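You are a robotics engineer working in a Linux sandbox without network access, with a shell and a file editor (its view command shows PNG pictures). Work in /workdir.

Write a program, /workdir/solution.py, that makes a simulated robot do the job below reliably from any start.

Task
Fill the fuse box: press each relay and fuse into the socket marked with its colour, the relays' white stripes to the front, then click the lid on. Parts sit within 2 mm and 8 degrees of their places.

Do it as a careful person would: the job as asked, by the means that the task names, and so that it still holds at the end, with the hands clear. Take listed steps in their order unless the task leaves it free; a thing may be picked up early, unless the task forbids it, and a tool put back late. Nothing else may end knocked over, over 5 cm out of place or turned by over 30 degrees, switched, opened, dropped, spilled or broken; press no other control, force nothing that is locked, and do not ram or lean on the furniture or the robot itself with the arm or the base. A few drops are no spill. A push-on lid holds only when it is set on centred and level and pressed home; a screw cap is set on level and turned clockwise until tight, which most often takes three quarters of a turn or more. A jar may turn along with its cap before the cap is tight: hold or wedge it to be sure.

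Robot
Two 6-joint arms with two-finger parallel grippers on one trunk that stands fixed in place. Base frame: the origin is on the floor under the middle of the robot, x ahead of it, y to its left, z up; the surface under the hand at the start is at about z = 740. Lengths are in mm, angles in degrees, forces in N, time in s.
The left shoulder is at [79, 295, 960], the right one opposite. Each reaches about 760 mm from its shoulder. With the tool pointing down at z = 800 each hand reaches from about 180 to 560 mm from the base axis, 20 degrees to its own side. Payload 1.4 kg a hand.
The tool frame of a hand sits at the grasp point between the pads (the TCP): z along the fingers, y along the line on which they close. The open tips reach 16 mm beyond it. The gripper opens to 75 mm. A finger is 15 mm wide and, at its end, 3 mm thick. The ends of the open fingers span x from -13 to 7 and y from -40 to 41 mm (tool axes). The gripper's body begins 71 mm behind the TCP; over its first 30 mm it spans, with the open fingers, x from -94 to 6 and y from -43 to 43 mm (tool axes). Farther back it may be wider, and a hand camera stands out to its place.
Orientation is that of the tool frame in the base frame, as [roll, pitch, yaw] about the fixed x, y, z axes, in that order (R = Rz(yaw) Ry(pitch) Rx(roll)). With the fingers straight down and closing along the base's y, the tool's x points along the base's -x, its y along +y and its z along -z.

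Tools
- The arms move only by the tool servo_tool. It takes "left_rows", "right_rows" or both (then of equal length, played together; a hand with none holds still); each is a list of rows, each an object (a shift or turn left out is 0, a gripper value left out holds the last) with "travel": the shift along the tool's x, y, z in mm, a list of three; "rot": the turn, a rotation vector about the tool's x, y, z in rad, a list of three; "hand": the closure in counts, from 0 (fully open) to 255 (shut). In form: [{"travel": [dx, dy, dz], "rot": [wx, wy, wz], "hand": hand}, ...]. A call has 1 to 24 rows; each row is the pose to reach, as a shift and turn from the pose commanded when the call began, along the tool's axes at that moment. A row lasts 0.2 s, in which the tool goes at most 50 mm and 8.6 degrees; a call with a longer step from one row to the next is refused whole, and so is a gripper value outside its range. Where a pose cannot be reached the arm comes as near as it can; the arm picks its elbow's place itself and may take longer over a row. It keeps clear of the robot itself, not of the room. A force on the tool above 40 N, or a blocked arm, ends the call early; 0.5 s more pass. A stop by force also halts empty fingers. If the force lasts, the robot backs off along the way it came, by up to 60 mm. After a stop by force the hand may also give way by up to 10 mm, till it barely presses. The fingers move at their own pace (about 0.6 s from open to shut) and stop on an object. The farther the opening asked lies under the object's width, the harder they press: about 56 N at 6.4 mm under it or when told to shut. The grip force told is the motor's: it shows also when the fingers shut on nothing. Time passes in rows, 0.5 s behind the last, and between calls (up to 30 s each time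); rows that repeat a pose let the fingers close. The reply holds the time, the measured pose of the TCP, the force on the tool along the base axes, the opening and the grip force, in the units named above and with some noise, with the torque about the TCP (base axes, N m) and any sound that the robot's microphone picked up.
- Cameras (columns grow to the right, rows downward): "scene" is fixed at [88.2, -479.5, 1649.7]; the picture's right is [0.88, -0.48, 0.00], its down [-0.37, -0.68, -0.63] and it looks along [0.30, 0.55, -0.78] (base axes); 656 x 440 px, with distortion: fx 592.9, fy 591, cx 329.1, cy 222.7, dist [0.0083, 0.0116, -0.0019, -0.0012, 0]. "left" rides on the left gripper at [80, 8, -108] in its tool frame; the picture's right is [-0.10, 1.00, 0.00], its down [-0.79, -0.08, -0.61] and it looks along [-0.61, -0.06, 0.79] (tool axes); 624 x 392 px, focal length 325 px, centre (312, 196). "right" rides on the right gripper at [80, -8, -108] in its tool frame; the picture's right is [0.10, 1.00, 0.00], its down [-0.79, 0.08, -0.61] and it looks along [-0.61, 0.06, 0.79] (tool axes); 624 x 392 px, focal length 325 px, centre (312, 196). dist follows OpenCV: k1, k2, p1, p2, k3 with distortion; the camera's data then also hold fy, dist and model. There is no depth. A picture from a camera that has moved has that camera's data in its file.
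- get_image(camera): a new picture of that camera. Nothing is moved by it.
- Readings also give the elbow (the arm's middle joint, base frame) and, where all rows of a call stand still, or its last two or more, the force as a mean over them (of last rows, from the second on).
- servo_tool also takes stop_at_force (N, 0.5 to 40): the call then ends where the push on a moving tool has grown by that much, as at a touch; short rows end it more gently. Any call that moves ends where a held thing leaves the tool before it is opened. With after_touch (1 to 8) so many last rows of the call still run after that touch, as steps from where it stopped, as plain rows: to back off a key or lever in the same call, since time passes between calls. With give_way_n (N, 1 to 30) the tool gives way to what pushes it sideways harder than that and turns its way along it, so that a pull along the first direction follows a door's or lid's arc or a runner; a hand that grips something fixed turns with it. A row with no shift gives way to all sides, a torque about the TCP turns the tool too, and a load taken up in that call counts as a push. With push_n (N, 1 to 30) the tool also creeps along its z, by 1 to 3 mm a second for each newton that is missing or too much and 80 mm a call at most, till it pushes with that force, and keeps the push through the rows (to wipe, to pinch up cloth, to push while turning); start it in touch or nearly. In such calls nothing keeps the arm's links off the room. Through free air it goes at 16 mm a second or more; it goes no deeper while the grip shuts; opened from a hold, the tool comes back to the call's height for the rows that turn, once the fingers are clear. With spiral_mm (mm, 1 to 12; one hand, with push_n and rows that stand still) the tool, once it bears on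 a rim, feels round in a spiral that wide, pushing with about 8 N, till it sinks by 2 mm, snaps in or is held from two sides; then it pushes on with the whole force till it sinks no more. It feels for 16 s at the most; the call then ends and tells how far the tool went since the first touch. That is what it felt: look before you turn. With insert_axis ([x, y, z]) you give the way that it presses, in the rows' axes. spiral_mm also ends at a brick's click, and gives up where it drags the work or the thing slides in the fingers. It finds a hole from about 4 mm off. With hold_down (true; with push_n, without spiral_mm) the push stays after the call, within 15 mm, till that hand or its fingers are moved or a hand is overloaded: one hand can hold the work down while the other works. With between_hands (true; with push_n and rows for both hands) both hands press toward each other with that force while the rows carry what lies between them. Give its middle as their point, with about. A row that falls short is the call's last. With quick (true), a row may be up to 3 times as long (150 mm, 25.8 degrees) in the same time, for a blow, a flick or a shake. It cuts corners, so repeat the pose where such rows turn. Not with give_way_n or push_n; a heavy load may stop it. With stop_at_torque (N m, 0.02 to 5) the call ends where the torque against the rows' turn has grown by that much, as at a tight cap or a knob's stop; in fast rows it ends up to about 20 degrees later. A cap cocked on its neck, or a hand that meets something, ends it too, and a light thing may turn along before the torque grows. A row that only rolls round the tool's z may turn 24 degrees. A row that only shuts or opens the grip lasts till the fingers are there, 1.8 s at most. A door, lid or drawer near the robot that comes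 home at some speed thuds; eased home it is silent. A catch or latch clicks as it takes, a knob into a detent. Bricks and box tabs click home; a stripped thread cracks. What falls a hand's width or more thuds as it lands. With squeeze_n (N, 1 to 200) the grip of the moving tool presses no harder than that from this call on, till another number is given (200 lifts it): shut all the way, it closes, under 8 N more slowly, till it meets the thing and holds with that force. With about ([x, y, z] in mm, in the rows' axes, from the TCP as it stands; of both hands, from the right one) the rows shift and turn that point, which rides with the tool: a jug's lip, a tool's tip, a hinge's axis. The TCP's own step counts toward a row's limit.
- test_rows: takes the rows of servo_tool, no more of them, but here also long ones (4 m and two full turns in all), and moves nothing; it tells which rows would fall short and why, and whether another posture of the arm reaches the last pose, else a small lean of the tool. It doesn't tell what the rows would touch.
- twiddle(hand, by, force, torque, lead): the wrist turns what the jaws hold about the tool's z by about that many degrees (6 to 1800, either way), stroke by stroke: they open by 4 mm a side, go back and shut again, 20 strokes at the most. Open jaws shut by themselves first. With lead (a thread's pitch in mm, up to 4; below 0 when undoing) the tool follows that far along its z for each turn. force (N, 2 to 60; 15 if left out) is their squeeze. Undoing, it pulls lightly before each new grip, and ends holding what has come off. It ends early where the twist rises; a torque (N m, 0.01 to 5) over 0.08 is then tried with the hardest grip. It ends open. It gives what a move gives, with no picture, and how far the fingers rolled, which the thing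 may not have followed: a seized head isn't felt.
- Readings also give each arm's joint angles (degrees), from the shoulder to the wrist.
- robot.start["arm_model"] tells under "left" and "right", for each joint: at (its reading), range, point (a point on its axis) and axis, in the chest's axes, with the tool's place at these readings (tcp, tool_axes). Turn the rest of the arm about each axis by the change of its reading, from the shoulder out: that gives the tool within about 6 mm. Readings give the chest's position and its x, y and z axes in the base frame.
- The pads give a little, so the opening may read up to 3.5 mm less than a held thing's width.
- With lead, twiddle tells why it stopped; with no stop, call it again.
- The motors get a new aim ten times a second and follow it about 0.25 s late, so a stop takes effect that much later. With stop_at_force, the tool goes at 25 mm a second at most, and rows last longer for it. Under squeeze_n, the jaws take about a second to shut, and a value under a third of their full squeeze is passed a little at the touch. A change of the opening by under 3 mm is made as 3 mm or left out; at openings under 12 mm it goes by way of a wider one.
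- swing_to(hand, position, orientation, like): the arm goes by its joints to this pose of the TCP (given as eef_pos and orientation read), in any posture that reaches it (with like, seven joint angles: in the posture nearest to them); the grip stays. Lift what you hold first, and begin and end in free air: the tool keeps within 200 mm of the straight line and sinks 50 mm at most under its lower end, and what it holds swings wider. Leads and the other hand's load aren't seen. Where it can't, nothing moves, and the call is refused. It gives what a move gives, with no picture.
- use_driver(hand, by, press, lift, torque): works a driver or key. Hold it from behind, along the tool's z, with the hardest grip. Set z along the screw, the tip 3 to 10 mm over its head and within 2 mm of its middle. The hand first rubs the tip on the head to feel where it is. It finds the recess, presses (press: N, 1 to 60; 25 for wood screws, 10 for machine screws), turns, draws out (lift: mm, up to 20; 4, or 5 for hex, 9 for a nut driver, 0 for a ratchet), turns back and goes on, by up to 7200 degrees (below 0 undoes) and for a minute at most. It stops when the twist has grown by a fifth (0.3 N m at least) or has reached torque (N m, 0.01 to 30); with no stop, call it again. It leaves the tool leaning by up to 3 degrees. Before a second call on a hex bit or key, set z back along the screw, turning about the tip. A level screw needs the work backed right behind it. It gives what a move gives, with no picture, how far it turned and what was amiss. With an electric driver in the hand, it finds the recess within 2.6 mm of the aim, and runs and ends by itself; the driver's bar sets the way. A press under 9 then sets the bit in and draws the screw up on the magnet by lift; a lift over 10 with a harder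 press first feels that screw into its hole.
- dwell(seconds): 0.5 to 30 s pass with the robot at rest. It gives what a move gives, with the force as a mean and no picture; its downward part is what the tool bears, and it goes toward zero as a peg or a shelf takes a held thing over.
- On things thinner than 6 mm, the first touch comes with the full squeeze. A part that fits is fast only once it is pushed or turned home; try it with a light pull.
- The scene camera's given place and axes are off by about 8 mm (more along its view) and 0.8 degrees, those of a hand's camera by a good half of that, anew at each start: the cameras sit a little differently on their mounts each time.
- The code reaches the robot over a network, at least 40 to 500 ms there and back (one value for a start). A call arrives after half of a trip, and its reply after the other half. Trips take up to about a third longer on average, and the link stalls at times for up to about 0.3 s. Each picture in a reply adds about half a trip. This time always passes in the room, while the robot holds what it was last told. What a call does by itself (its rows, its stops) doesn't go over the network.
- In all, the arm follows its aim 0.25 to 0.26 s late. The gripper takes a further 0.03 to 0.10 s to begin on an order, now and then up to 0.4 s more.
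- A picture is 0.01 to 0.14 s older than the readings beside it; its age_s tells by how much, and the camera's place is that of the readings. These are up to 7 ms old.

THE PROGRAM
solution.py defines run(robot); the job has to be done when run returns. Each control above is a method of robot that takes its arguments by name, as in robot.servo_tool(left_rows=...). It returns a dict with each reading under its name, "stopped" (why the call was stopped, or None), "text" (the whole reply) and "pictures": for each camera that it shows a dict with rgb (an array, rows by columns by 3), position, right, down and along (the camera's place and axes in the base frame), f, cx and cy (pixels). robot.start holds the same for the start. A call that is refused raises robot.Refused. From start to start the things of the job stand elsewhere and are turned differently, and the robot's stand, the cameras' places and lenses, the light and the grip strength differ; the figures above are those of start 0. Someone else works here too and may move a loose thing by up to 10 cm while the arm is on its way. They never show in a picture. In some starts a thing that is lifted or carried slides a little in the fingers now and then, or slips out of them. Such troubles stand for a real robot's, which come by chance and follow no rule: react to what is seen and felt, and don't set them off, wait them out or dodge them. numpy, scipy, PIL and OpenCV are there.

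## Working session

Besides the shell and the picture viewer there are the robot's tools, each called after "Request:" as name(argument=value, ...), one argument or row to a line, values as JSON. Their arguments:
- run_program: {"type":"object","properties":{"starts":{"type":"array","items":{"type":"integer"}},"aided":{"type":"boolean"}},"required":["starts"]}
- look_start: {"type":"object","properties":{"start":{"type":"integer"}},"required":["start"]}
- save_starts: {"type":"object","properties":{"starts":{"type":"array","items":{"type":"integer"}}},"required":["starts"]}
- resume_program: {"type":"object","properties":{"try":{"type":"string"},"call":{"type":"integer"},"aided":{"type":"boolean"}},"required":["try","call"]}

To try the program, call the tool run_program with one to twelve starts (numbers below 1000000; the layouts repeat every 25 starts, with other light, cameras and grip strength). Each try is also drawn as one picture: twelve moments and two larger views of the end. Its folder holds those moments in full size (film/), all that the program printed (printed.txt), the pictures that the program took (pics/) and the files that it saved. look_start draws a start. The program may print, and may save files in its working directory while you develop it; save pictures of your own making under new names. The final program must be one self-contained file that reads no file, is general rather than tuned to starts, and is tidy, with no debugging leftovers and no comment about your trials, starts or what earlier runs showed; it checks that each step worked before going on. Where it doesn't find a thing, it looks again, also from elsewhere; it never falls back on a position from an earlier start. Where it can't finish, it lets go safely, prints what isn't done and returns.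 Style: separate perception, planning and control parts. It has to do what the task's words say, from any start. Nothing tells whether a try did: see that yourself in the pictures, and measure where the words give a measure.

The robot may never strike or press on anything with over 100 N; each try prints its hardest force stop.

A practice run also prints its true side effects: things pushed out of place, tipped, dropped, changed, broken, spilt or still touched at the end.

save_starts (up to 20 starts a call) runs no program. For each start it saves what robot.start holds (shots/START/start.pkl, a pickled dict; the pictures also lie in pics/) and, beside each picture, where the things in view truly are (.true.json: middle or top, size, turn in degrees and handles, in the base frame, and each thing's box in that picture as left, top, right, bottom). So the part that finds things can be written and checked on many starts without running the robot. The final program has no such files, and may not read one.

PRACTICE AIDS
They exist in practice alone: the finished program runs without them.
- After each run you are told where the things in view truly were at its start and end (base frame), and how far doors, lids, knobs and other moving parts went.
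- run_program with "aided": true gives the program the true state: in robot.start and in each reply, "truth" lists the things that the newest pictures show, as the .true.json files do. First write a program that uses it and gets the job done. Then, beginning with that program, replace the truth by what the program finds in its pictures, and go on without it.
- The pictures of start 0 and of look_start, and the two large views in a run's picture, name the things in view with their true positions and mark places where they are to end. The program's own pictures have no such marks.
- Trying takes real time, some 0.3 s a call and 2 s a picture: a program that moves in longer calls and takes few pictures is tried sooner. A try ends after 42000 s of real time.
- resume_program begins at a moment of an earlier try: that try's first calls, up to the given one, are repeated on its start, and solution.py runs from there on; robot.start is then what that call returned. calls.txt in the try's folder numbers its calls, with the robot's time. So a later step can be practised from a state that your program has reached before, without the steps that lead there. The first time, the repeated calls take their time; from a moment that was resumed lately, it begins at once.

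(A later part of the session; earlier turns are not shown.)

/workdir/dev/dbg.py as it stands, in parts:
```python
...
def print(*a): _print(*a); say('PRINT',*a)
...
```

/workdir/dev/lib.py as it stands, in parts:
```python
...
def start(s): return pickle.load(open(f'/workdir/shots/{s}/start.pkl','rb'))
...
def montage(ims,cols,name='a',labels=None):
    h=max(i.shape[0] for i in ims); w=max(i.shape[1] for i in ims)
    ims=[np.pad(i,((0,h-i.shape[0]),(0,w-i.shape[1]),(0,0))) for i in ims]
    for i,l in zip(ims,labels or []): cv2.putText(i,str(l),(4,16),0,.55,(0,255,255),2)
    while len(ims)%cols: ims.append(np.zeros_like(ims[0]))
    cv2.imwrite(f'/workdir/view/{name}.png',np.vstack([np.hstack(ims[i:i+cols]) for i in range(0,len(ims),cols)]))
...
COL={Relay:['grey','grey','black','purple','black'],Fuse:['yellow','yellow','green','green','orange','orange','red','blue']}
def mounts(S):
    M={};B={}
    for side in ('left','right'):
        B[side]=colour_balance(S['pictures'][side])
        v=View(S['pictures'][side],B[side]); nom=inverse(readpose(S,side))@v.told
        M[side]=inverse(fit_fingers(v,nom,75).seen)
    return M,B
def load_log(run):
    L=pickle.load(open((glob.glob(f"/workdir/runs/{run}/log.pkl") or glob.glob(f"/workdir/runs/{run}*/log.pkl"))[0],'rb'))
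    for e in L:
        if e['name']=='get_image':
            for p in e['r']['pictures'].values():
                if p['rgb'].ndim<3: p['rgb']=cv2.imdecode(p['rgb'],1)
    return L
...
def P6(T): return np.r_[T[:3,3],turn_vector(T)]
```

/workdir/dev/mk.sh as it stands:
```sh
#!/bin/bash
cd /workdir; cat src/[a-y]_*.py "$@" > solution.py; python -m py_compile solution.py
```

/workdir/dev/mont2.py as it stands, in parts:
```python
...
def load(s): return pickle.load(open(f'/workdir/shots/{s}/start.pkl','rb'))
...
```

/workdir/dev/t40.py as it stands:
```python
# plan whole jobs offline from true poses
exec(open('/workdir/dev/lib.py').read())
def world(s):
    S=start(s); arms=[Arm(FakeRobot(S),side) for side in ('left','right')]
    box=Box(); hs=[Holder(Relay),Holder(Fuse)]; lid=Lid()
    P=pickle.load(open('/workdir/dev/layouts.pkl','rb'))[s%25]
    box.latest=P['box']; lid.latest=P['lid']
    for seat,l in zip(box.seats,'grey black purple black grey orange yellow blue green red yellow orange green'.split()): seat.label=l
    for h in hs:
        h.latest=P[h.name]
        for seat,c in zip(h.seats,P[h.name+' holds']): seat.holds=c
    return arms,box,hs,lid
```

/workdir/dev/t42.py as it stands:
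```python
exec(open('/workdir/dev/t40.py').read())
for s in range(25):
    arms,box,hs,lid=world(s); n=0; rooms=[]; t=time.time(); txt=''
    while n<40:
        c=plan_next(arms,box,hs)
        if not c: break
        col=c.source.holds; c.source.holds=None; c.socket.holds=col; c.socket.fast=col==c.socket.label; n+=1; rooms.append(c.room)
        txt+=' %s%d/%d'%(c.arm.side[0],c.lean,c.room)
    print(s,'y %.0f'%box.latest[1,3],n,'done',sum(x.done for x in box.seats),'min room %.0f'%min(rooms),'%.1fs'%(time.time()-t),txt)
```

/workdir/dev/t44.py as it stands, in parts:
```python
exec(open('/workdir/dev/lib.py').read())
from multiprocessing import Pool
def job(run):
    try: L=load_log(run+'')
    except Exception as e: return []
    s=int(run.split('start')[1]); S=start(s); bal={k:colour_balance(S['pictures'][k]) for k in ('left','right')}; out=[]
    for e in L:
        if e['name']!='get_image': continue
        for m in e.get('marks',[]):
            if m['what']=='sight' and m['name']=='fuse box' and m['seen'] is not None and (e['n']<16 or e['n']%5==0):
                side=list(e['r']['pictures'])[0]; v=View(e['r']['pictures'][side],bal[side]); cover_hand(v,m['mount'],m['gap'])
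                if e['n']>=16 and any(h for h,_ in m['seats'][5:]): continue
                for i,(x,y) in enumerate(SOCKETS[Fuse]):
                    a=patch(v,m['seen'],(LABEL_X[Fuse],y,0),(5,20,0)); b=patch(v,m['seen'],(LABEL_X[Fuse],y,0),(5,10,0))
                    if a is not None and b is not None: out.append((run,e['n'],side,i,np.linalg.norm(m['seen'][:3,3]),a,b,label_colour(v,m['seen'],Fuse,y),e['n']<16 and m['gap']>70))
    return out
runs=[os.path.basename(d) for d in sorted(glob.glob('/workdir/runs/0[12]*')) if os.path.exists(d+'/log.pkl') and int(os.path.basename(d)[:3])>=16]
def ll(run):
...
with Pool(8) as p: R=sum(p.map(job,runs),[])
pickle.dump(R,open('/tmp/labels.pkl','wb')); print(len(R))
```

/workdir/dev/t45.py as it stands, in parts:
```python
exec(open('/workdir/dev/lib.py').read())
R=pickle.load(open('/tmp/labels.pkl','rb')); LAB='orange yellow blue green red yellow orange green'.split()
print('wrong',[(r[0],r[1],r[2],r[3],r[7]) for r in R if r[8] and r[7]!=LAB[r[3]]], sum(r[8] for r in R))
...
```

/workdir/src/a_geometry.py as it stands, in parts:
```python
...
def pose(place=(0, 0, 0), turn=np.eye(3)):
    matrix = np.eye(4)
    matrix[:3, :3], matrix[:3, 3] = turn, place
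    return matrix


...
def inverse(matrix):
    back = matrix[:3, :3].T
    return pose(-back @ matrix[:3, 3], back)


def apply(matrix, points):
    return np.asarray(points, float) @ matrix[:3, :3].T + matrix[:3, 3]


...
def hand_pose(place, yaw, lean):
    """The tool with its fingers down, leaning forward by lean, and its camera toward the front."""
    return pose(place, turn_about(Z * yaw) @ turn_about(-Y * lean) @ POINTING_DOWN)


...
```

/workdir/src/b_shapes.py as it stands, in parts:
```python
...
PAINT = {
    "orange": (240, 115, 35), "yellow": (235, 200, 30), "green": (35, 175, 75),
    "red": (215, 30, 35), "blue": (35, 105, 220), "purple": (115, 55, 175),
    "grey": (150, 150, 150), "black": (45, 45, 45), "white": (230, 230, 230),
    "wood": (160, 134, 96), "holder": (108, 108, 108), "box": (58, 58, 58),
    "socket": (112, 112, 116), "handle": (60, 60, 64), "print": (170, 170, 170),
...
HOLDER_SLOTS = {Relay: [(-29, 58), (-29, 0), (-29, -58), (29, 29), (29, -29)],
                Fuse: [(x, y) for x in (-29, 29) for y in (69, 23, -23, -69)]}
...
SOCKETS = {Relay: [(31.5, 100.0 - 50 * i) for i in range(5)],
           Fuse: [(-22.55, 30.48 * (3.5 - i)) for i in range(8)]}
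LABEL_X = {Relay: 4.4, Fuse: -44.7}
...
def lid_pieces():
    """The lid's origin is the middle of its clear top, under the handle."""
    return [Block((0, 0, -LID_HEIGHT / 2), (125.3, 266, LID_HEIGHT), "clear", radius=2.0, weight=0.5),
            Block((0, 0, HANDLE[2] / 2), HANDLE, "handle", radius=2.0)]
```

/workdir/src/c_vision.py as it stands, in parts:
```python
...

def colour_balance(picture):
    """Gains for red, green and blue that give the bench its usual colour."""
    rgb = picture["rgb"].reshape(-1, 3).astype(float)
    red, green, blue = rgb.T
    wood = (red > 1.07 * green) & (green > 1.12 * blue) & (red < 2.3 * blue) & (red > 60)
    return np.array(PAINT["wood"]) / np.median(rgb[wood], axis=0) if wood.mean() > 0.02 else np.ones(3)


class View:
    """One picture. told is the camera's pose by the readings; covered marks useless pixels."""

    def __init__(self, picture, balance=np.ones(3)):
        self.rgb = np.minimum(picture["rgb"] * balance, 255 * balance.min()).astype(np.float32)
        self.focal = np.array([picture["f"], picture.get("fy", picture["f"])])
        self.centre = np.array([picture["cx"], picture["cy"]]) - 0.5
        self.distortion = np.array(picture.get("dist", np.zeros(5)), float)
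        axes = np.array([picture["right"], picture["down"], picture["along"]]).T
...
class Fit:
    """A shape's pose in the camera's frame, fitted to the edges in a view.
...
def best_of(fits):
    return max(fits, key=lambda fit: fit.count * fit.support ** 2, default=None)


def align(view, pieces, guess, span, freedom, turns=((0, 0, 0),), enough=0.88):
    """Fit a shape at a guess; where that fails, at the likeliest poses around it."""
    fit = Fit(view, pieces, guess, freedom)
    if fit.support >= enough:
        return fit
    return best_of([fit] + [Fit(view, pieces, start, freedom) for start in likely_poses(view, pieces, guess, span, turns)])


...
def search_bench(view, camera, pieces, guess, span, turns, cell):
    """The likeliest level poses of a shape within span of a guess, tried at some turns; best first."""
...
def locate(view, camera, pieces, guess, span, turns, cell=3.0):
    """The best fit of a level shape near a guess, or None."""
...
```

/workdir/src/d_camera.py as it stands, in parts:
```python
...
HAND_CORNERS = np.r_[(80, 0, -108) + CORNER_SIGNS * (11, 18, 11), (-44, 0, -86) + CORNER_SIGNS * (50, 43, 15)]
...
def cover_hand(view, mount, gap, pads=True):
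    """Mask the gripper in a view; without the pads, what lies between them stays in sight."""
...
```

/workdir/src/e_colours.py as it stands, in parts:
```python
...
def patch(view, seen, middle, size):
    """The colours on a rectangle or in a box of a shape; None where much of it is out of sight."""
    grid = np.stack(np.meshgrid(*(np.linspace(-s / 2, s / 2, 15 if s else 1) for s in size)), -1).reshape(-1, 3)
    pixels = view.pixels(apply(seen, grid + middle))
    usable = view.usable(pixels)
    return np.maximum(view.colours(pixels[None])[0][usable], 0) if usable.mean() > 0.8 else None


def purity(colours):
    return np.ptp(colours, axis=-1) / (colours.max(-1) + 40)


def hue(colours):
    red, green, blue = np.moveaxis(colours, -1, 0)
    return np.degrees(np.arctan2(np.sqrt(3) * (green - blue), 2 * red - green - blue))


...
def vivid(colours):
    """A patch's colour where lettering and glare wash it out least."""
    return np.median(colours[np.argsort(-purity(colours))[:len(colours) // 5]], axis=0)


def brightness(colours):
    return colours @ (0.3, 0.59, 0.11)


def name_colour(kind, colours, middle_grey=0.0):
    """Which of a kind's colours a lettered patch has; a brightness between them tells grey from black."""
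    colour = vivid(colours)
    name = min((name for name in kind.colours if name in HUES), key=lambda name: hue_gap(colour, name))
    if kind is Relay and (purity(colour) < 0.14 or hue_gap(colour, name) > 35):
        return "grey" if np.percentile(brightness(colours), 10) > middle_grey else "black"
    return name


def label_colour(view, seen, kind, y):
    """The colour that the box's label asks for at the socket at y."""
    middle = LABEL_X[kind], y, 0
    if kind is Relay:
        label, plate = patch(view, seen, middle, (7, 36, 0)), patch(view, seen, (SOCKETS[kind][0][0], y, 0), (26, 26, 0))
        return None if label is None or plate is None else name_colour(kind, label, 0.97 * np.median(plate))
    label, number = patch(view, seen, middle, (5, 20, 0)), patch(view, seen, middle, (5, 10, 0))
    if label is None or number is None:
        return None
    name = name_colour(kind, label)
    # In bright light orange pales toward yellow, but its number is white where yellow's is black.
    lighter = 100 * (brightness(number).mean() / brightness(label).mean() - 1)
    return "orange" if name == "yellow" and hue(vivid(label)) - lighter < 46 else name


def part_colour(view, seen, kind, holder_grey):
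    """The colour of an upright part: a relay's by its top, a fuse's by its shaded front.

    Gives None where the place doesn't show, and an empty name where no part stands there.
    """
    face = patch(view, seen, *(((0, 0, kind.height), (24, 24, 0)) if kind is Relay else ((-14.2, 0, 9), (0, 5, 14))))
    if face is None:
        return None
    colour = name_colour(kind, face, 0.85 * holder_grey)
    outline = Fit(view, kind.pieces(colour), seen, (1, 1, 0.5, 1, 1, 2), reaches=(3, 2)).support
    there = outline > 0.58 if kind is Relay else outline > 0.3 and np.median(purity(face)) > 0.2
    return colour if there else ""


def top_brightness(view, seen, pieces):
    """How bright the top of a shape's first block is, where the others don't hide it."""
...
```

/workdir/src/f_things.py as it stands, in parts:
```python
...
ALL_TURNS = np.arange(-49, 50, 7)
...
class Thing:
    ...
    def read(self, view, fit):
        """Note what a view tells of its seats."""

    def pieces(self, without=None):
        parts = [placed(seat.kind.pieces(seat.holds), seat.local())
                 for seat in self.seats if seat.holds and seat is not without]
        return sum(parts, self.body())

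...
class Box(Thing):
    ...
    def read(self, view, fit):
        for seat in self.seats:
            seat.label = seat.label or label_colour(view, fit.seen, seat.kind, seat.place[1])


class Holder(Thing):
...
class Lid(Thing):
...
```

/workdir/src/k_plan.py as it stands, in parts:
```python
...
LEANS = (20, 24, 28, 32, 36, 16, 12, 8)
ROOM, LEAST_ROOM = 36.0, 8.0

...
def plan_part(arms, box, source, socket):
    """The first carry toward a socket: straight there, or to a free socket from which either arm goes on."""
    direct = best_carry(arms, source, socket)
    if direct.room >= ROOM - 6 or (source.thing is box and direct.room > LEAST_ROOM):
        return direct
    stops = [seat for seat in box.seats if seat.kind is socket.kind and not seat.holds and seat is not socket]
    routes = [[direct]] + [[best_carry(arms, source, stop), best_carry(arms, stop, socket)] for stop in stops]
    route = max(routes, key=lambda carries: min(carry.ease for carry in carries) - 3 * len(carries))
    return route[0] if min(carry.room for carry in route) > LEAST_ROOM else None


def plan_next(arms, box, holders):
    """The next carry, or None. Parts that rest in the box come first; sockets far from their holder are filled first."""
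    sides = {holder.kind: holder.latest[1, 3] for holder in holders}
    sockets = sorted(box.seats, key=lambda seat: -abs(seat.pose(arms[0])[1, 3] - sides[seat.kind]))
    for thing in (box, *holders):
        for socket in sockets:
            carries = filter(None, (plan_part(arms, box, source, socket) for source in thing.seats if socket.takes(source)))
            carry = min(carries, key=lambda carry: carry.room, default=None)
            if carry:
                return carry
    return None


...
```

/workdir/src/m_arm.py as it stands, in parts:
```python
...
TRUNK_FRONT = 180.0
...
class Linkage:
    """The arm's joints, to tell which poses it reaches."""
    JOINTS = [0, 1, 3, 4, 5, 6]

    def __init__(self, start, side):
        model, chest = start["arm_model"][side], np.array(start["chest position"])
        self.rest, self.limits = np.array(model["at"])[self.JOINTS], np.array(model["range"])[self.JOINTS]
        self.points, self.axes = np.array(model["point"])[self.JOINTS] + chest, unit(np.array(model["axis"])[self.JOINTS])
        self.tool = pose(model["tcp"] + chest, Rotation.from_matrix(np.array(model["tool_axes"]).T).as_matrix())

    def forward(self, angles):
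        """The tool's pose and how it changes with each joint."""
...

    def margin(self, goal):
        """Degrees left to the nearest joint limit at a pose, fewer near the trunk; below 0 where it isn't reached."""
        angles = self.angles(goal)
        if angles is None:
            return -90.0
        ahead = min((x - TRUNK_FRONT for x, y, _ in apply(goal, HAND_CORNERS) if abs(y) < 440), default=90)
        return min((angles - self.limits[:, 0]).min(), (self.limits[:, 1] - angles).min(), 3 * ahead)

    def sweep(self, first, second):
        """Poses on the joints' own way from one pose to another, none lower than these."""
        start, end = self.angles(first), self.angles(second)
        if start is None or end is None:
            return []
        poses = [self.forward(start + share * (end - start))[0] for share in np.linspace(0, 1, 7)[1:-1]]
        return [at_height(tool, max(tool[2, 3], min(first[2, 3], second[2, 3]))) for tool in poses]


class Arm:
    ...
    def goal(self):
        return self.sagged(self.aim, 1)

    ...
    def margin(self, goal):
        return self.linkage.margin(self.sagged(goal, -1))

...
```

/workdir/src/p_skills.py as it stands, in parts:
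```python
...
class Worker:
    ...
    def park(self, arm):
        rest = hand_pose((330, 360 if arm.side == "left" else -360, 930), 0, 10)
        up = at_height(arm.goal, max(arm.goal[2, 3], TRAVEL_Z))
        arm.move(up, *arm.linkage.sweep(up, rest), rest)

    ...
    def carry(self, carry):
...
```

View /workdir/view/a.png

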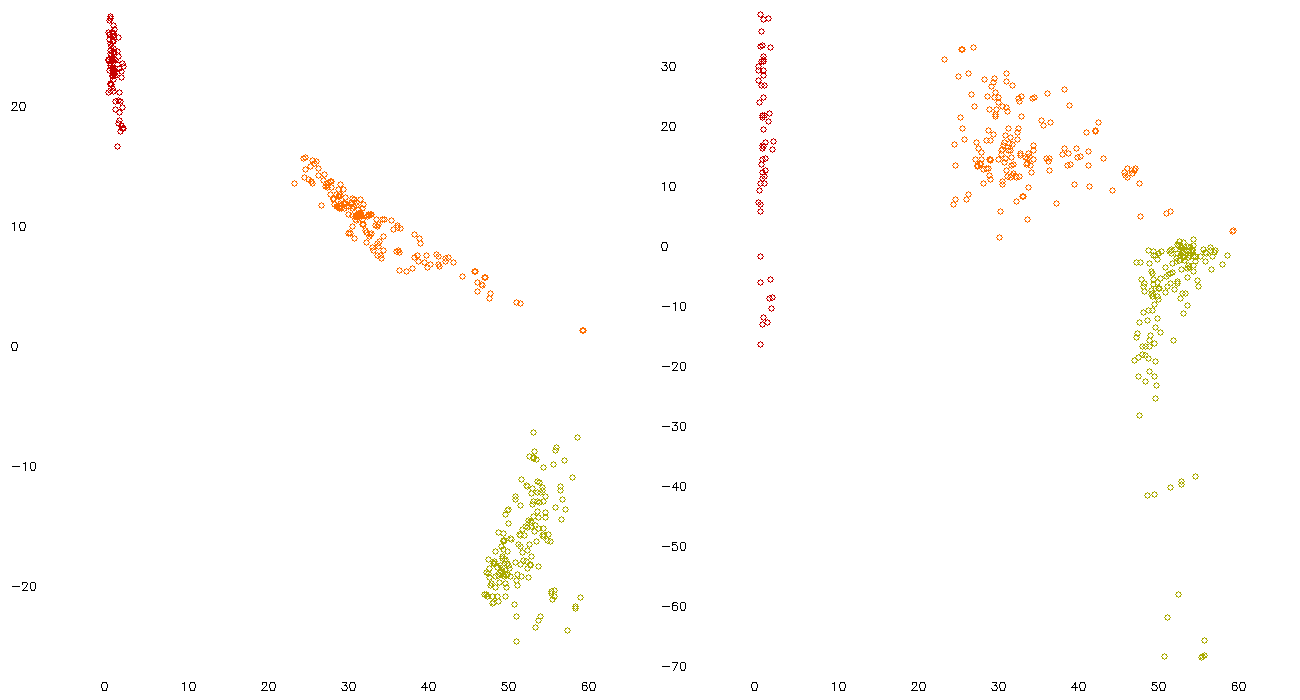

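```bash
cd /workdir && python3 - <<'E'
p='/workdir/src/e_colours.py'
s=open(p).read()
s=s.replace('''    # In bright light orange pales toward yellow, but its number is white where yellow's is black.
    lighter = 100 * (brightness(number).mean() / brightness(label).mean() - 1)
    return "orange" if name == "yellow" and hue(vivid(label)) - lighter < 46 else name
''','''    # In bright light orange pales to yellow, but its number is white where yellow's is black.
    return "orange" if name == "yellow" and number.mean() > 0.98 * label.mean() else name
''')
open(p,'w').write(s)
p='/workdir/src/c_vision.py'
s=open(p).read()
old=s[s.index('def colour_balance'):s.index('class View')]
s=s.replace(old,'''def colour_balance(picture):
    """Gains for red, green and blue that give the bench its usual colour."""
    rgb, gains = picture["rgb"][::2, ::2].reshape(-1, 3).astype(float), np.ones(3)
    for _ in range(3):
        red, green, blue = (rgb * gains).T
        wood = (red > 1.07 * green) & (green > 1.12 * blue) & (red < 2.3 * blue) & (red > 60)
        if wood.mean() > 0.02:
            gains = np.array(PAINT["wood"]) / np.median(rgb[wood], axis=0)
    return gains


''')
open(p,'w').write(s)
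E
cat > dev/t46.py <<'E'
exec(open('/workdir/dev/lib.py').read())
R=pickle.load(open('/tmp/labels.pkl','rb')); LAB='orange yellow blue green red yellow orange green'.split()
for c in ('orange','yellow'): 
    v=sorted(r[6].mean()/r[5].mean() for r in R if LAB[r[3]]==c and r[8]); print(c,np.round(v[:3],3),np.round(v[-3:],3))
for s in (0,8,10,13,16,3,20):
    S=start(s); print(s,[np.round(colour_balance(S['pictures'][k]),2) for k in ('left','right','scene')])
from collections import defaultdict
D=defaultdict(list)
for d in sorted(glob.glob('/workdir/runs/0[12]*')):
    run=os.path.basename(d)
    if int(run[:3])<16 or int(run[:3]) in (18,19) or not os.path.exists(d+'/log.pkl'): continue
    L=pickle.load(open(d+'/log.pkl','rb')); S=start(int(run.split('start')[1])); bal={k:colour_balance(S['pictures'][k]) for k in ('left','right')}
    for e in L[:22]:
        for m in e.get('marks',[]):
            if m['what']=='sight' and m['seen'] is not None and m['gap']>70:
                side=list(e['r']['pictures'])[0]; p=dict(e['r']['pictures'][side]); p['rgb']=cv2.imdecode(p['rgb'],1); v=View(p,bal[side]); cover_hand(v,m['mount'],m['gap'])
                if m['name']=='fuse holder':
                    for (x,y),c in zip(HOLDER_SLOTS[Fuse],COL[Fuse]):
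                        f=patch(v,m['seen']@pose((x,y,0)),(-14.2,0,9),(0,5,14))
                        if f is not None: D['fuse',c].append((round(float((hue(vivid(f))+60)%360-60)),run,round(float(np.median(purity(f))),2)))
                if m['name']=='relay holder':
                    grey=top_brightness(v,m['seen'],Holder(Relay).pieces())
                    for (x,y),c in zip(HOLDER_SLOTS[Relay],COL[Relay]):
                        f=patch(v,m['seen']@pose((x,y,0)),(0,0,26),(24,24,0))
                        if f is not None: D['relay purity',c].append((round(float(purity(vivid(f))),2),run)); D['relay bright',c].append((round(float(np.percentile(brightness(f),10)/grey),2),run))
                if m['name']=='fuse box':
                    for (x,y),c in zip(SOCKETS[Relay],'grey black purple black grey'.split()):
                        f=patch(v,m['seen'],(LABEL_X[Relay],y,0),(7,36,0)); pl=patch(v,m['seen'],(x,y,0),(26,26,0))
                        if f is not None and pl is not None: D['label purity',c].append((round(float(purity(vivid(f))),2),run,round(float(hue(vivid(f))%360)))); D['label bright',c].append((round(float(np.percentile(brightness(f),10)/np.median(pl)),2),run))
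                    for (x,y),c in zip(SOCKETS[Fuse],LAB):
                        f=patch(v,m['seen'],(LABEL_X[Fuse],y,0),(5,20,0))
                        if f is not None: D['label hue',c].append((round(float((hue(vivid(f))+60)%360-60)),run))
for k in sorted(D): a=sorted(D[k]); print(k,len(a),a[:2],a[-2:])
E
python3 dev/t46.py
```

```text
orange [1.05 1.05 1.08] [1.19 1.19 1.19]
yellow [0.78 0.79 0.79] [0.91 0.92 0.92]
0 [array([1.1 , 1.15, 1.09]), array([0.85, 0.92, 0.9 ]), array([1.44, 1.52, 1.48])]
8 [array([0.79, 0.77, 0.69]), array([1.03, 1.03, 0.97]), array([1.32, 1.51, 1.48])]
10 [array([0.88, 0.89, 0.81]), array([0.72, 0.76, 0.75]), array([1.4 , 1.52, 1.5 ])]
13 [array([1.05, 1.09, 1.  ]), array([0.99, 1.  , 0.93]), array([1.14, 1.06, 0.93])]
16 [array([0.96, 1.04, 1.03]), array([0.87, 0.99, 1.  ]), array([0.98, 1.16, 1.14])]
3 [array([0.86, 0.94, 1.01]), array([0.89, 0.95, 0.97]), array([0.93, 0.9 , 0.77])]
20 [array([1.05, 1.14, 1.1 ]), array([0.95, 1.06, 1.04]), array([1.38, 1.46, 1.33])]
('fuse', 'blue') 33 [(217, '017_start17', 0.59), (217, '017_start19', 0.55)] [(223, '020_start6', 0.57), (224, '020_start5', 0.53)]
('fuse', 'green') 62 [(127, '016_start2', 0.37), (127, '016_start2', 0.38)] [(132, '017_start9', 0.55), (132, '020_start13', 0.45)]
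('fuse', 'orange') 81 [(18, '017_start11', 0.61), (18, '017_start11', 0.63)] [(28, '017_start19', 0.63), (30, '017_start19', 0.63)]
('fuse', 'red') 39 [(1, '016_start2', 0.55), (1, '016_start2', 0.59)] [(2, '020_start16', 0.69), (2, '020_start9', 0.7)]
('fuse', 'yellow') 67 [(46, '017_start18', 0.64), (47, '017_start11', 0.61)] [(60, '020_start10', 0.57), (61, '016_start3', 0.5)]
('label bright', 'black') 116 [(0.1, '017_start18'), (0.15, '017_start18')] [(0.58, '016_start2'), (0.59, '016_start2')]
('label bright', 'grey') 113 [(1.14, '016_start2'), (1.18, '017_start14')] [(1.77, '016_start1'), (1.8, '016_start6')]
('label bright', 'purple') 58 [(0.76, '017_start18'), (0.79, '017_start12')] [(1.11, '017_start19'), (1.13, '016_start2')]
('label hue', 'blue') 54 [(201, '017_start8'), (201, '020_start8')] [(220, '017_start16'), (220, '020_start16')]
('label hue', 'green') 106 [(130, '016_start5'), (130, '020_start5')] [(141, '017_start10'), (141, '020_start10')]
('label hue', 'orange') 110 [(25, '016_start7'), (25, '017_start18')] [(60, '017_start10'), (60, '020_start10')]
('label hue', 'red') 58 [(1, '016_start3'), (1, '016_start3')] [(3, '020_start10'), (3, '020_start8')]
('label hue', 'yellow') 110 [(48, '017_start8'), (48, '020_start13')] [(59, '017_start12'), (59, '017_start19')]
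('label purity', 'black') 116 [(0.02, '017_start10', 241), (0.02, '020_start10', 302)] [(0.11, '020_start3', 36), (0.13, '020_start3', 30)]
('label purity', 'grey') 113 [(0.02, '016_start2', 113), (0.03, '016_start2', 141)] [(0.08, '020_start3', 211), (0.08, '020_start6', 216)]
('label purity', 'purple') 58 [(0.34, '017_start8', 285), (0.34, '020_start8', 284)] [(0.49, '020_start3', 270), (0.53, '017_start18', 268)]
('relay bright', 'black') 73 [(0.3, '016_start3'), (0.32, '020_start3')] [(0.63, '017_start16'), (0.63, '020_start16')]
('relay bright', 'grey') 58 [(1.27, '016_start2'), (1.27, '017_start17')] [(1.53, '016_start1'), (1.55, '017_start14')]
('relay bright', 'purple') 39 [(0.87, '020_start3'), (0.88, '016_start3')] [(1.1, '016_start1'), (1.11, '020_start16')]
('relay purity', 'black') 73 [(0.01, '017_start10'), (0.01, '017_start15')] [(0.08, '020_start3'), (0.09, '017_start18')]
('relay purity', 'grey') 58 [(0.02, '017_start17'), (0.03, '016_start2')] [(0.07, '020_start9'), (0.08, '020_start13')]
('relay purity', 'purple') 39 [(0.4, '017_start17'), (0.42, '017_start8')] [(0.49, '020_start3'), (0.49, '020_start9')]
```

```bash
cd /workdir && cat > dev/t47.py <<'E'
exec(open('/workdir/dev/lib.py').read())
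L=load_log('020_start8'); S=start(8); bal=colour_balance(S['pictures']['left'])
e=[e for e in L if e['n']==2][0]; m=e['marks'][0]; v=View(e['r']['pictures']['left'],bal); cover_hand(v,m['mount'],m['gap'])
b=Box(); c=search_bench(v,m['camera'],b.pieces(),b.latest,160,ALL_TURNS,3.0)[:6]
fs=[]
for p in c:
    f=Fit(v,b.pieces(),inverse(m['camera'])@p,(15,15,15,4,4,6),reaches=(12,9,7,5,3,2,2)); print(P6(p),P6(m['camera']@f.seen),f.support,f.count); fs.append(f)
f=locate(v,m['camera'],b.pieces(),b.latest,160,ALL_TURNS); print(P6(m['camera']@f.seen),f.support)
print([P6(x['marks'][0]['camera']@x['marks'][0]['seen']) for x in L if x['n']==4])
L=load_log('020_start3')
for e in L:
    if e['n'] in (215,217,222,237,247,253) and e['name']=='servo_tool': print(e['n'],e['r']['right_joint angles'] if 'right_joint angles' in e['r'] else list(e['r']))
E
python3 dev/t47.py
```

```text
[547. -68. 776.   0.   0.   0.] [549.54 -70.99 771.48   1.12 -10.31   5.03] 0.4353518821603928 266
[551.76 -70.96 776.     0.     0.     7.  ] [539.38 -71.2  781.88   5.31  -4.45   8.1 ] 0.47487844408427876 293
[547.37 -35.22 776.     0.     0.     7.  ] [544.93 -40.43 773.26   6.47  -7.76   8.66] 0.44170771756978655 269
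[544. -35. 776.   0.   0.   0.] [556.35 -38.02 762.03  -4.26 -16.7    1.98] 0.44155844155844154 272
[550.52 -20.41 776.     0.     0.    14.  ] [550.22 -21.3  772.42  -0.03  -0.41  13.33] 0.2708688245315162 159
[548.89 -69.34 776.     0.     0.    -7.  ] [547.49 -64.68 773.2   -4.05   4.08  -9.9 ] 0.30517241379310345 177
[535.51 -61.24 788.23   6.4   -7.66   8.56] 0.4605873261205564
[array([510.25, -29.95, 783.68,   0.  ,  -0.  ,   2.52])]
215 [51.6, 61.9, 0.0, 52.3, 30.9, 123.3, 38.0]
217 [49.4, 77.0, 0.0, 18.9, 54.2, 116.5, 39.7]
222 [49.4, 77.5, 0.0, 18.3, 54.7, 116.7, 39.5]
237 [49.5, 77.2, 0.0, 19.1, 54.2, 117.0, 39.8]
247 [49.3, 78.2, 0.0, 18.6, 53.4, 117.1, 39.8]
253 [49.2, 78.9, 0.0, 16.0, 58.7, 116.4, 39.8]
```

```bash
cd /workdir && python3 - <<'E'
p='/workdir/src/e_colours.py'
s=open(p).read()
s=s.replace("purity(colour) < 0.14","purity(colour) < 0.21").replace("0.97 * np.median(plate)","0.86 * np.median(plate)").replace("0.85 * holder_grey","0.92 * holder_grey")
open(p,'w').write(s)
p='/workdir/src/m_arm.py'
s=open(p).read()
old=s[s.index('    def margin(self, goal):\n        """Degrees'):s.index('    def sweep')]
s=s.replace(old,'''    def margin(self, goal):
        """Degrees left to the nearest joint limit at a pose; below 0 where it isn't reached.

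        It counts less near full stretch, where the elbow's angle buys little reach, and near or far across the trunk.
        """
        angles = self.angles(goal)
        if angles is None:
            return -90.0
        bend = angles[self.ELBOW] - self.limits[self.ELBOW, 0]
        ahead = min((x - TRUNK_FRONT for x, y, _ in apply(goal, HAND_CORNERS) if abs(y) < 440), default=90)
        across = -goal[1, 3] * np.sign(self.points[0, 1])
        return min(*(angles - self.limits[:, 0]), *(self.limits[:, 1] - angles),
                   bend ** 2 / 42, 3 * ahead, (230 - across) / 2)

''')
s=s.replace("    JOINTS = [0, 1, 3, 4, 5, 6]\n","    JOINTS, ELBOW = [0, 1, 3, 4, 5, 6], 2\n")
open(p,'w').write(s)
p='/workdir/src/p_skills.py'
s=open(p).read()
s=s.replace("hand_pose((330, 360 if arm.side == \"left\" else -360, 930), 0, 10)","hand_pose((340, 430 if arm.side == \"left\" else -430, 930), 0, 10)")
open(p,'w').write(s)
E
python3 dev/t42.py | cut -c1-200
cat > dev/t48.py <<'E'
exec(open('/workdir/dev/lib.py').read())
def locate2(view, camera, pieces, guess, span, turns, cell=3.0):
    freedom = (15, 15, 15, 4, 4, 6)
    places = [inverse(camera) @ place for place in search_bench(view, camera, pieces, guess, span, turns, cell)[:6]]
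    fit = best_of(Fit(view, pieces, place, freedom, reaches=(12, 9, 7, 5, 3, 2, 2)) for place in places)
    if fit is None or fit.support > 0.88: return fit
    return best_of(align(view, pieces, place, (20, 20, 20), freedom) for place in [fit.seen] + places[:2])
for d in sorted(glob.glob('/workdir/runs/0[12]*')):
    run=os.path.basename(d)
    if int(run[:3]) not in (16,17,20) or not os.path.exists(d+'/log.pkl'): continue
    L=pickle.load(open(d+'/log.pkl','rb')); S=start(int(run.split('start')[1])); bal={k:colour_balance(S['pictures'][k]) for k in ('left','right')}
    for e in L:
        for m in e.get('marks',[]):
            if m['what']=='sight' and m['seen'] is None:
                side=list(e['r']['pictures'])[0]; p=dict(e['r']['pictures'][side]); p['rgb']=cv2.imdecode(p['rgb'],1); v=View(p,bal[side]); cover_hand(v,m['mount'],m['gap'])
                t={'fuse box':Box(),'fuse holder':Holder(Fuse),'relay holder':Holder(Relay),'lid':Lid()}[m['name']]
                if e['n']>25 and m['name']!='lid': continue
                r=[f(v,m['camera'],t.pieces(),t.latest,200,ALL_TURNS) for f in (locate,locate2)]
                print(run,e['n'],m['name'],[f and (round(f.support,2),f.count,P6(m['camera']@f.seen).round()) for f in r])
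E
python3 dev/t48.py
```

```text
0 y 138 18 done 13 min room 32 14.8s  l28/41 l24/40 l20/38 l20/42 l20/44 r28/39 l20/36 r28/39 l20/36 r28/39 l20/36 r28/39 r32/39 l20/40 r32/39 l20/40 r36/32 r32/39
1 y 24 16 done 13 min room 37 10.5s  l28/38 r36/44 l36/43 l28/38 l24/38 l20/36 r24/36 l24/39 r24/36 l24/39 r32/37 r28/37 r24/36 r24/42 r24/44 r20/42
2 y 79 15 done 13 min room 33 8.4s  l36/32 l20/32 l28/40 l24/39 l20/38 r24/37 l32/38 l24/37 r28/38 l20/36 r28/37 l20/36 r32/39 r28/38 r24/42
3 y 60 18 done 13 min room 30 14.3s  l16/29 l20/31 l36/30 l28/32 l24/36 l24/43 r28/42 l24/40 r16/30 l32/43 r28/42 l24/40 r24/34 l24/40 r32/40 r24/35 r24/40 r20/38
4 y 85 16 done 13 min room 24 14.2s  l12/24 l20/27 l36/48 l20/32 l28/35 l24/36 l28/34 l8/28 r24/36 l24/39 r24/36 l24/39 r32/37 r28/37 r24/36 r24/41
5 y 45 18 done 13 min room 16 15.8s  l32/26 r32/43 l32/35 l28/39 l24/41 l20/32 r24/38 l24/38 r20/35 l28/39 r20/35 l28/39 r8/15 r20/28 l24/38 r28/32 r24/38 r20/36
6 y 34 17 done 13 min room 27 11.4s  l28/31 r36/36 l32/32 l28/41 l24/40 l20/37 l32/39 r20/36 l28/36 r20/37 l28/36 r12/27 r16/30 l28/36 r28/34 l24/36 r20/37
7 y 37 16 done 13 min room 37 13.7s  l36/41 r32/45 l36/38 l28/41 l24/40 l20/38 r24/39 l24/36 r24/39 r28/41 l24/42 r36/41 r32/42 r28/41 r20/37 r20/41
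8 y -40 15 done 13 min room 27 8.9s  l28/26 r32/37 l32/33 l36/30 r28/42 l36/30 l24/34 r32/38 r28/38 r24/37 r24/42 r20/39 r20/43 r20/46 r20/48
9 y 4 15 done 13 min room 12 10.2s  l20/16 r36/12 r28/43 l32/35 l28/44 l24/37 r28/42 l24/41 r36/43 r32/43 r28/42 r28/45 r20/37 r24/37 r20/39
10 y 23 17 done 13 min room 10 12.4s  l28/24 r36/45 l36/32 l28/30 l24/37 l12/9 r24/36 l24/39 r20/33 r16/36 l36/41 r32/30 r16/33 r16/31 r28/37 r24/36 r20/39
11 y 33 16 done 13 min room 30 11.2s  l28/30 r36/38 l32/30 l28/40 l24/40 l20/37 r28/42 l24/41 r28/42 l24/41 r36/43 r32/36 r28/42 r24/40 r20/38 r20/41
12 y 14 15 done 13 min room 30 10.1s  l28/30 r36/48 l36/34 l28/36 l24/37 l24/41 r24/38 l24/37 r36/30 r32/40 r28/39 r24/38 r20/36 r20/40 r20/43
13 y 30 16 done 13 min room 34 11.2s  l28/40 r36/40 l36/40 l28/40 l24/39 l20/37 r28/42 l24/40 r24/34 l24/40 r36/44 r28/35 r28/42 r24/36 r20/38 r20/42
14 y -24 14 done 13 min room 37 5.6s  l28/39 r36/43 l28/39 r32/46 l36/44 l24/39 r36/41 r32/42 r28/41 r24/39 r20/37 r20/41 r20/43 r20/47
15 y 30 16 done 13 min room 37 10.7s  l28/40 r36/41 l36/38 l28/40 l24/39 l20/37 r28/42 l24/40 r28/42 l24/40 r36/44 r32/42 r28/42 r24/41 r20/38 r20/42
16 y 24 17 done 13 min room 37 11.5s  l28/37 r36/44 l20/36 l36/43 l28/38 l24/38 l20/36 r24/36 l24/39 r24/36 l24/39 r32/37 r28/37 r28/41 r24/42 r28/45 r24/43
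17 y 24 17 done 13 min room 35 11.2s  l28/34 r36/44 l20/36 l36/43 l28/38 l24/38 l20/36 r24/36 l24/39 r24/36 l24/39 r32/37 r28/37 r24/36 r24/42 r24/43 r20/38
18 y 29 16 done 13 min room 31 11.2s  l28/30 r36/41 l36/46 l28/40 l24/39 l20/37 r28/36 l20/38 r28/36 l20/38 r36/44 r28/36 r28/43 r24/41 r20/38 r20/42
19 y 101 15 done 13 min room 36 9.6s  l32/40 l28/42 l24/42 l20/39 l20/42 l32/36 l36/36 r24/39 l24/37 r24/39 r28/36 l24/42 r36/39 r32/35 r28/40
20 y 0 16 done 13 min room 37 10.4s  l32/36 r32/42 l32/42 r32/42 l32/42 l28/43 l24/42 r28/42 l24/41 r36/44 r32/43 r28/42 r24/40 r20/38 r24/41 r20/45
21 y -39 15 done 13 min room 32 7.1s  l32/36 r32/36 r36/36 l36/31 l32/45 l24/36 r32/36 r20/34 l28/41 r24/36 r24/42 r20/39 r20/42 r20/46 r20/48
22 y -7 15 done 13 min room 33 8.9s  l32/33 r32/44 r24/36 l32/40 l28/42 l24/41 r24/36 l24/39 r32/37 r28/37 r24/36 r24/42 r20/39 r20/42 r20/45
23 y -53 15 done 13 min room 30 7.7s  l32/42 r32/43 r36/30 l32/42 r32/43 l32/42 l28/43 r32/34 r24/33 r24/39 r20/37 r20/41 r16/36 r20/47 r20/49
24 y 21 16 done 13 min room 36 10.4s  l28/38 r36/46 l36/42 l28/38 l24/38 l20/36 r24/37 l24/39 r24/37 l24/39 r32/38 r28/38 r24/37 r24/42 r20/39 r20/43
016_start5 341 lid [(np.float64(0.63), 138, array([595., 363., 789.,   1.,  -1.,  -8.])), (np.float64(0.63), 138, array([595., 363., 789.,   1.,  -1.,  -8.]))]
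017_start10 13 fuse holder [(np.float64(0.89), 165, array([ 341., -205.,  765.,   -0.,   10.,    8.])), (np.float64(0.9), 166, array([ 341., -205.,  765.,   -0.,   10.,    8.]))]
017_start11 459 lid [(np.float64(0.19), 30, array([498., 116., 780.,   4.,   3.,  56.])), (np.float64(0.21), 34, array([486., 120., 778.,   7.,   2.,  55.]))]
017_start12 319 lid [(np.float64(0.45), 23, array([500., 136., 783.,  -1.,   0.,  -4.])), (np.float64(0.43), 26, array([514., 131., 770.,   1.,   0.,  -1.]))]
017_start12 321 lid [(np.float64(0.37), 76, array([586., 219., 792.,   1.,  -2., -10.])), (np.float64(0.37), 75, array([586., 219., 792.,   1.,  -2., -10.]))]
017_start12 323 lid [(np.float64(0.3), 21, array([558., 196., 788.,   3.,   1.,  29.])), (np.float64(0.29), 24, array([560., 196., 783.,  -1.,   0.,  43.]))]
017_start12 325 lid [None, None]
017_start12 327 lid [(np.float64(0.57), 28, array([523., 158., 795.,  -0.,   1.,  -1.])), (np.float64(0.44), 27, array([532., 164., 785.,   0.,   0.,  -1.]))]
017_start12 329 lid [(np.float64(0.17), 36, array([413., 226., 773.,   0.,   2.,   6.])), (np.float64(0.2), 39, array([389., 212., 799.,  10.,   5.,  17.]))]
017_start12 331 lid [(np.float64(0.33), 27, array([489., 139., 782.,   3.,  -2.,   5.])), (np.float64(0.35), 30, array([498., 141., 779.,   2.,  -1.,   4.]))]
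017_start12 333 lid [(np.float64(0.19), 37, array([363., 235., 795.,  -2.,  -0.,  -6.])), (np.float64(0.19), 37, array([363., 235., 795.,  -2.,  -0.,  -6.]))]
017_start12 335 lid [(np.float64(0.05), 2, array([565., 138., 797.,  -0.,  -0., -49.])), (np.float64(0.1), 4, array([568., 137., 791.,  -0.,   0., -50.]))]
017_start12 337 lid [None, None]
017_start12 339 lid [None, None]
017_start12 344 lid [(np.float64(0.23), 41, array([355., 279., 795.,  -1.,   1.,  46.])), (np.float64(0.28), 39, array([357., 290., 799.,   2.,  -1., -26.]))]
017_start13 374 lid [(np.float64(0.37), 73, array([475., 345., 771.,   8.,  14.,  -4.])), (np.float64(0.53), 83, array([464., 359., 775.,   3.,  -3.,  -7.]))]
017_start16 432 lid [(np.float64(0.92), 44, array([378., 223., 777.,   0.,  -0., -22.])), (np.float64(0.89), 42, array([375., 223., 785.,   0.,  -0., -22.]))]
017_start8 2 fuse box [(np.float64(0.48), 314, array([534., -72., 790.,   3.,  -4.,   6.])), (np.float64(0.63), 408, array([538., -51., 785.,  -2.,  -8.,   3.]))]
020_start10 13 fuse holder [(np.float64(0.88), 160, array([ 341., -205.,  766.,   -0.,   10.,    8.])), (np.float64(0.88), 161, array([ 341., -205.,  766.,   -0.,    9.,    8.]))]
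020_start8 2 fuse box [(np.float64(0.46), 298, array([536., -61., 788.,   6.,  -8.,   9.])), (np.float64(0.47), 311, array([527., -71., 796.,   3.,  -0.,   7.]))]
```

```bash
cd /workdir && python3 - <<'E'
p='/workdir/src/k_plan.py'
s=open(p).read()
s=s.replace("carry = min(carries, key=lambda carry: carry.room, default=None)","carry = max(carries, key=lambda carry: carry.ease, default=None)")
s=s.replace("    if direct.room >= ROOM - 6 or (source.thing is box and direct.room > LEAST_ROOM):\n","    if direct.room >= ROOM - (14 if source.thing is box else 6):\n")
s=s.replace("ROOM, LEAST_ROOM = 36.0, 8.0","ROOM, LEAST_ROOM = 36.0, 3.0")
open(p,'w').write(s)
E
python3 dev/t42.py | cut -c1-150 | awk '$9<30'
cat > dev/t49.py <<'E'
exec(open('/workdir/dev/lib.py').read())
ims=[];lab=[]
for run,ns in (('017_start12',(319,321,344,346)),('017_start13',(374,)),('016_start5',(341,))):
    for e in load_log(run):
        if e['name']=='get_image' and e['n'] in ns:
            side=list(e['r']['pictures'])[0]; ims.append(e['r']['pictures'][side]['rgb'][:,:,::-1].copy()); lab.append(f"{run} {e['n']}")
            print(run,e['n'],[t for t in e['r'].get('truth') or [] if 'lid' in t['name']])
montage(ims,2,labels=lab)
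E
python3 dev/t49.py
```

```text
3 y 60 18 done 13 min room 25 14.3s  l16/31 l16/25 l36/30 l32/35 l24/36 l24/36 r28/42 l24/40 r24/35 r16/30 l32/43 r24/40 l28/42 r24/36 l28/42 r32/40 r
4 y 85 16 done 13 min room 17 13.0s  l16/31 l12/17 l36/48 l20/32 l28/35 l24/36 r24/36 l28/34 r28/37 l8/28 r24/41 l28/41 r24/41 r32/33 l20/41 r32/37
5 y 45 18 done 13 min room 13 14.1s  l24/28 r36/23 l32/41 l28/39 l24/41 l20/37 r24/38 l24/38 r20/35 l28/39 r20/35 l28/39 r16/31 r12/12 l28/39 r28/32 r
6 y 34 18 done 13 min room 21 10.3s  l28/32 r36/36 l36/39 l28/41 l24/40 l20/37 r24/40 l24/36 r20/36 l28/36 r20/37 l28/36 r16/33 r12/21 l28/36 r28/34 l
9 y 4 15 done 13 min room 26 9.0s  l32/32 r32/41 r28/43 l32/35 l28/44 l20/25 r28/42 l24/41 r36/43 r32/43 r28/42 r28/45 r20/37 r24/37 r20/39
10 y 23 18 done 13 min room 10 11.5s  l28/24 r36/45 l20/36 l36/43 l28/30 l24/38 l12/9 r24/36 l24/39 r16/36 l36/41 r32/30 r16/34 r16/31 r28/37 r24/36 r
23 y -53 15 done 13 min room 22 7.0s  l32/42 r32/43 l32/42 r36/30 l28/43 r36/22 l28/43 r32/38 r16/36 r24/33 r24/39 r20/37 r20/41 r20/46 r20/49
017_start12 319 [{'name': 'fuse box lid', 'centre': [611.0, 367.0, 773.0], 'size': [266.0, 126.0, 66.0], 'yaw': -101.0, 'tilt': 0, 'foot_top_z': [740.0, 806.0]}]
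017_start12 321 [{'name': 'fuse box lid', 'centre': [611.0, 367.0, 773.0], 'size': [266.0, 126.0, 66.0], 'yaw': -101.0, 'tilt': 0, 'foot_top_z': [740.0, 806.0]}]
017_start12 344 [{'name': 'fuse box lid', 'centre': [611.0, 367.0, 773.0], 'size': [266.0, 126.0, 66.0], 'yaw': -101.0, 'tilt': 0, 'foot_top_z': [740.0, 806.0]}]
017_start12 346 [{'name': 'fuse box lid', 'centre': [611.0, 367.0, 773.0], 'size': [266.0, 126.0, 66.0], 'yaw': -101.0, 'tilt': 0, 'foot_top_z': [740.0, 806.0]}]
017_start13 374 [{'name': 'fuse box lid', 'centre': [627.0, 311.0, 773.0], 'size': [266.0, 126.0, 66.0], 'yaw': -96.0, 'tilt': 0, 'foot_top_z': [740.0, 806.0]}]
016_start5 341 [{'name': 'fuse box lid', 'centre': [596.0, 365.0, 773.0], 'size': [266.0, 126.0, 66.0], 'yaw': -93.0, 'tilt': 0, 'foot_top_z': [740.0, 806.0]}]
```

View /workdir/view/a.png

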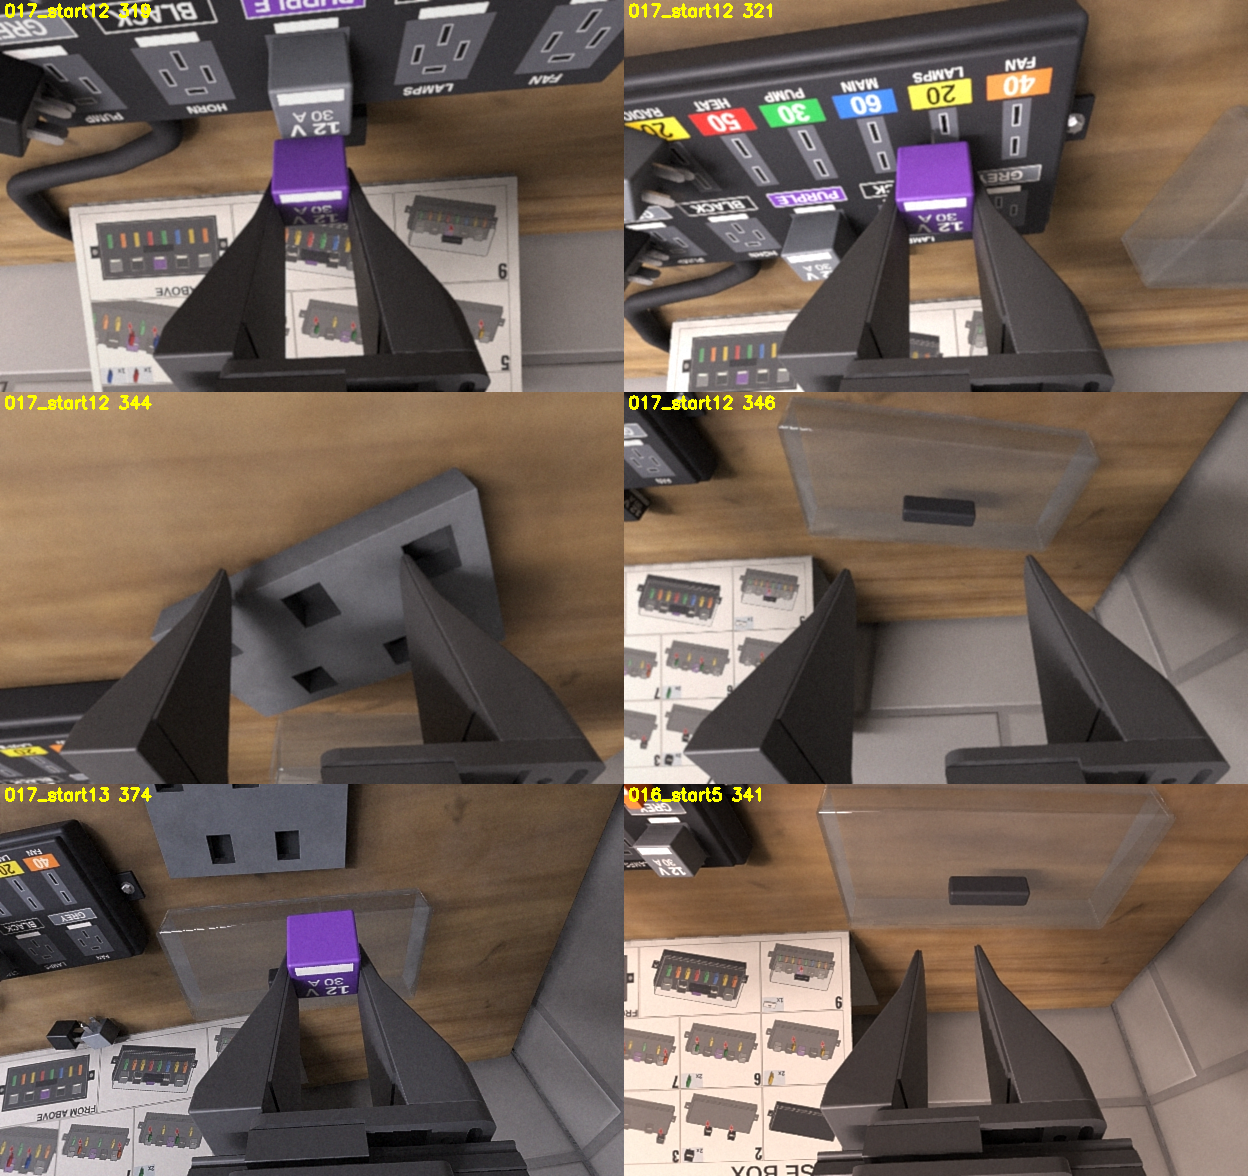

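```bash
cd /workdir && cat > dev/t50.py <<'E'
exec(open('/workdir/dev/lib.py').read())
for d in sorted(glob.glob('/workdir/runs/0[12]*')):
    run=os.path.basename(d)
    if int(run[:3]) not in (16,20) or not os.path.exists(d+'/log.pkl'): continue
    L=pickle.load(open(d+'/log.pkl','rb')); S=start(int(run.split('start')[1])); bal={k:colour_balance(S['pictures'][k]) for k in ('left','right')}; o=[]
    for e in L:
        for m in e.get('marks',[]):
            if m['what']=='sight' and m['seen'] is not None and m['name']=='lid':
                side=list(e['r']['pictures'])[0]; p=dict(e['r']['pictures'][side]); p['rgb']=cv2.imdecode(p['rgb'],1); v=View(p,bal[side]); cover_hand(v,m['mount'],m['gap'])
                f=Fit(v,lid_pieces(),m['seen'],(8,8,8,2,2,2),reaches=(2,))
                o.append('%.2f/%.2f(%d)'%(f.found[f.edges.owner==0].mean(),f.found[f.edges.owner==1].mean(),(f.edges.owner==1).sum()))
    print(run,o)
E
python3 dev/t50.py; dev/mk.sh dev/dbg.py dev/z_drop.py
```

```text
016_start1 ['0.92/0.91(56)', '0.92/0.96(102)', '0.77/1.00(108)']
016_start2 ['0.87/0.88(60)', '1.00/1.00(100)', '0.94/1.00(110)']
016_start3 ['0.89/0.91(74)', '0.89/0.93(94)', '0.85/0.93(108)']
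016_start5 ['0.85/0.88(60)', '0.94/0.98(99)', '0.86/0.97(109)']
016_start6 ['0.88/0.91(54)', '0.94/1.00(96)', '0.88/0.98(106)']
016_start7 ['0.80/0.89(54)', '0.80/0.94(99)', '0.76/1.00(108)']
020_start10 ['0.88/0.89(54)', '0.74/0.88(104)', '0.68/0.89(113)']
020_start13 ['0.74/0.98(54)', '0.69/0.96(103)', '0.72/1.00(111)']
020_start16 ['0.86/1.00(56)', '0.97/0.91(106)', '0.87/0.91(112)']
020_start3 ['0.89/0.91(74)', '0.90/0.91(97)', '0.84/0.95(108)']
020_start5 ['0.73/0.88(60)', '0.93/1.00(102)', '0.85/0.98(109)']
020_start6 ['0.90/0.91(56)', '0.94/1.00(99)', '0.88/0.97(106)']
020_start8 []
020_start9 ['0.95/0.89(66)', '1.00/0.90(105)', '1.00/0.90(115)']
```

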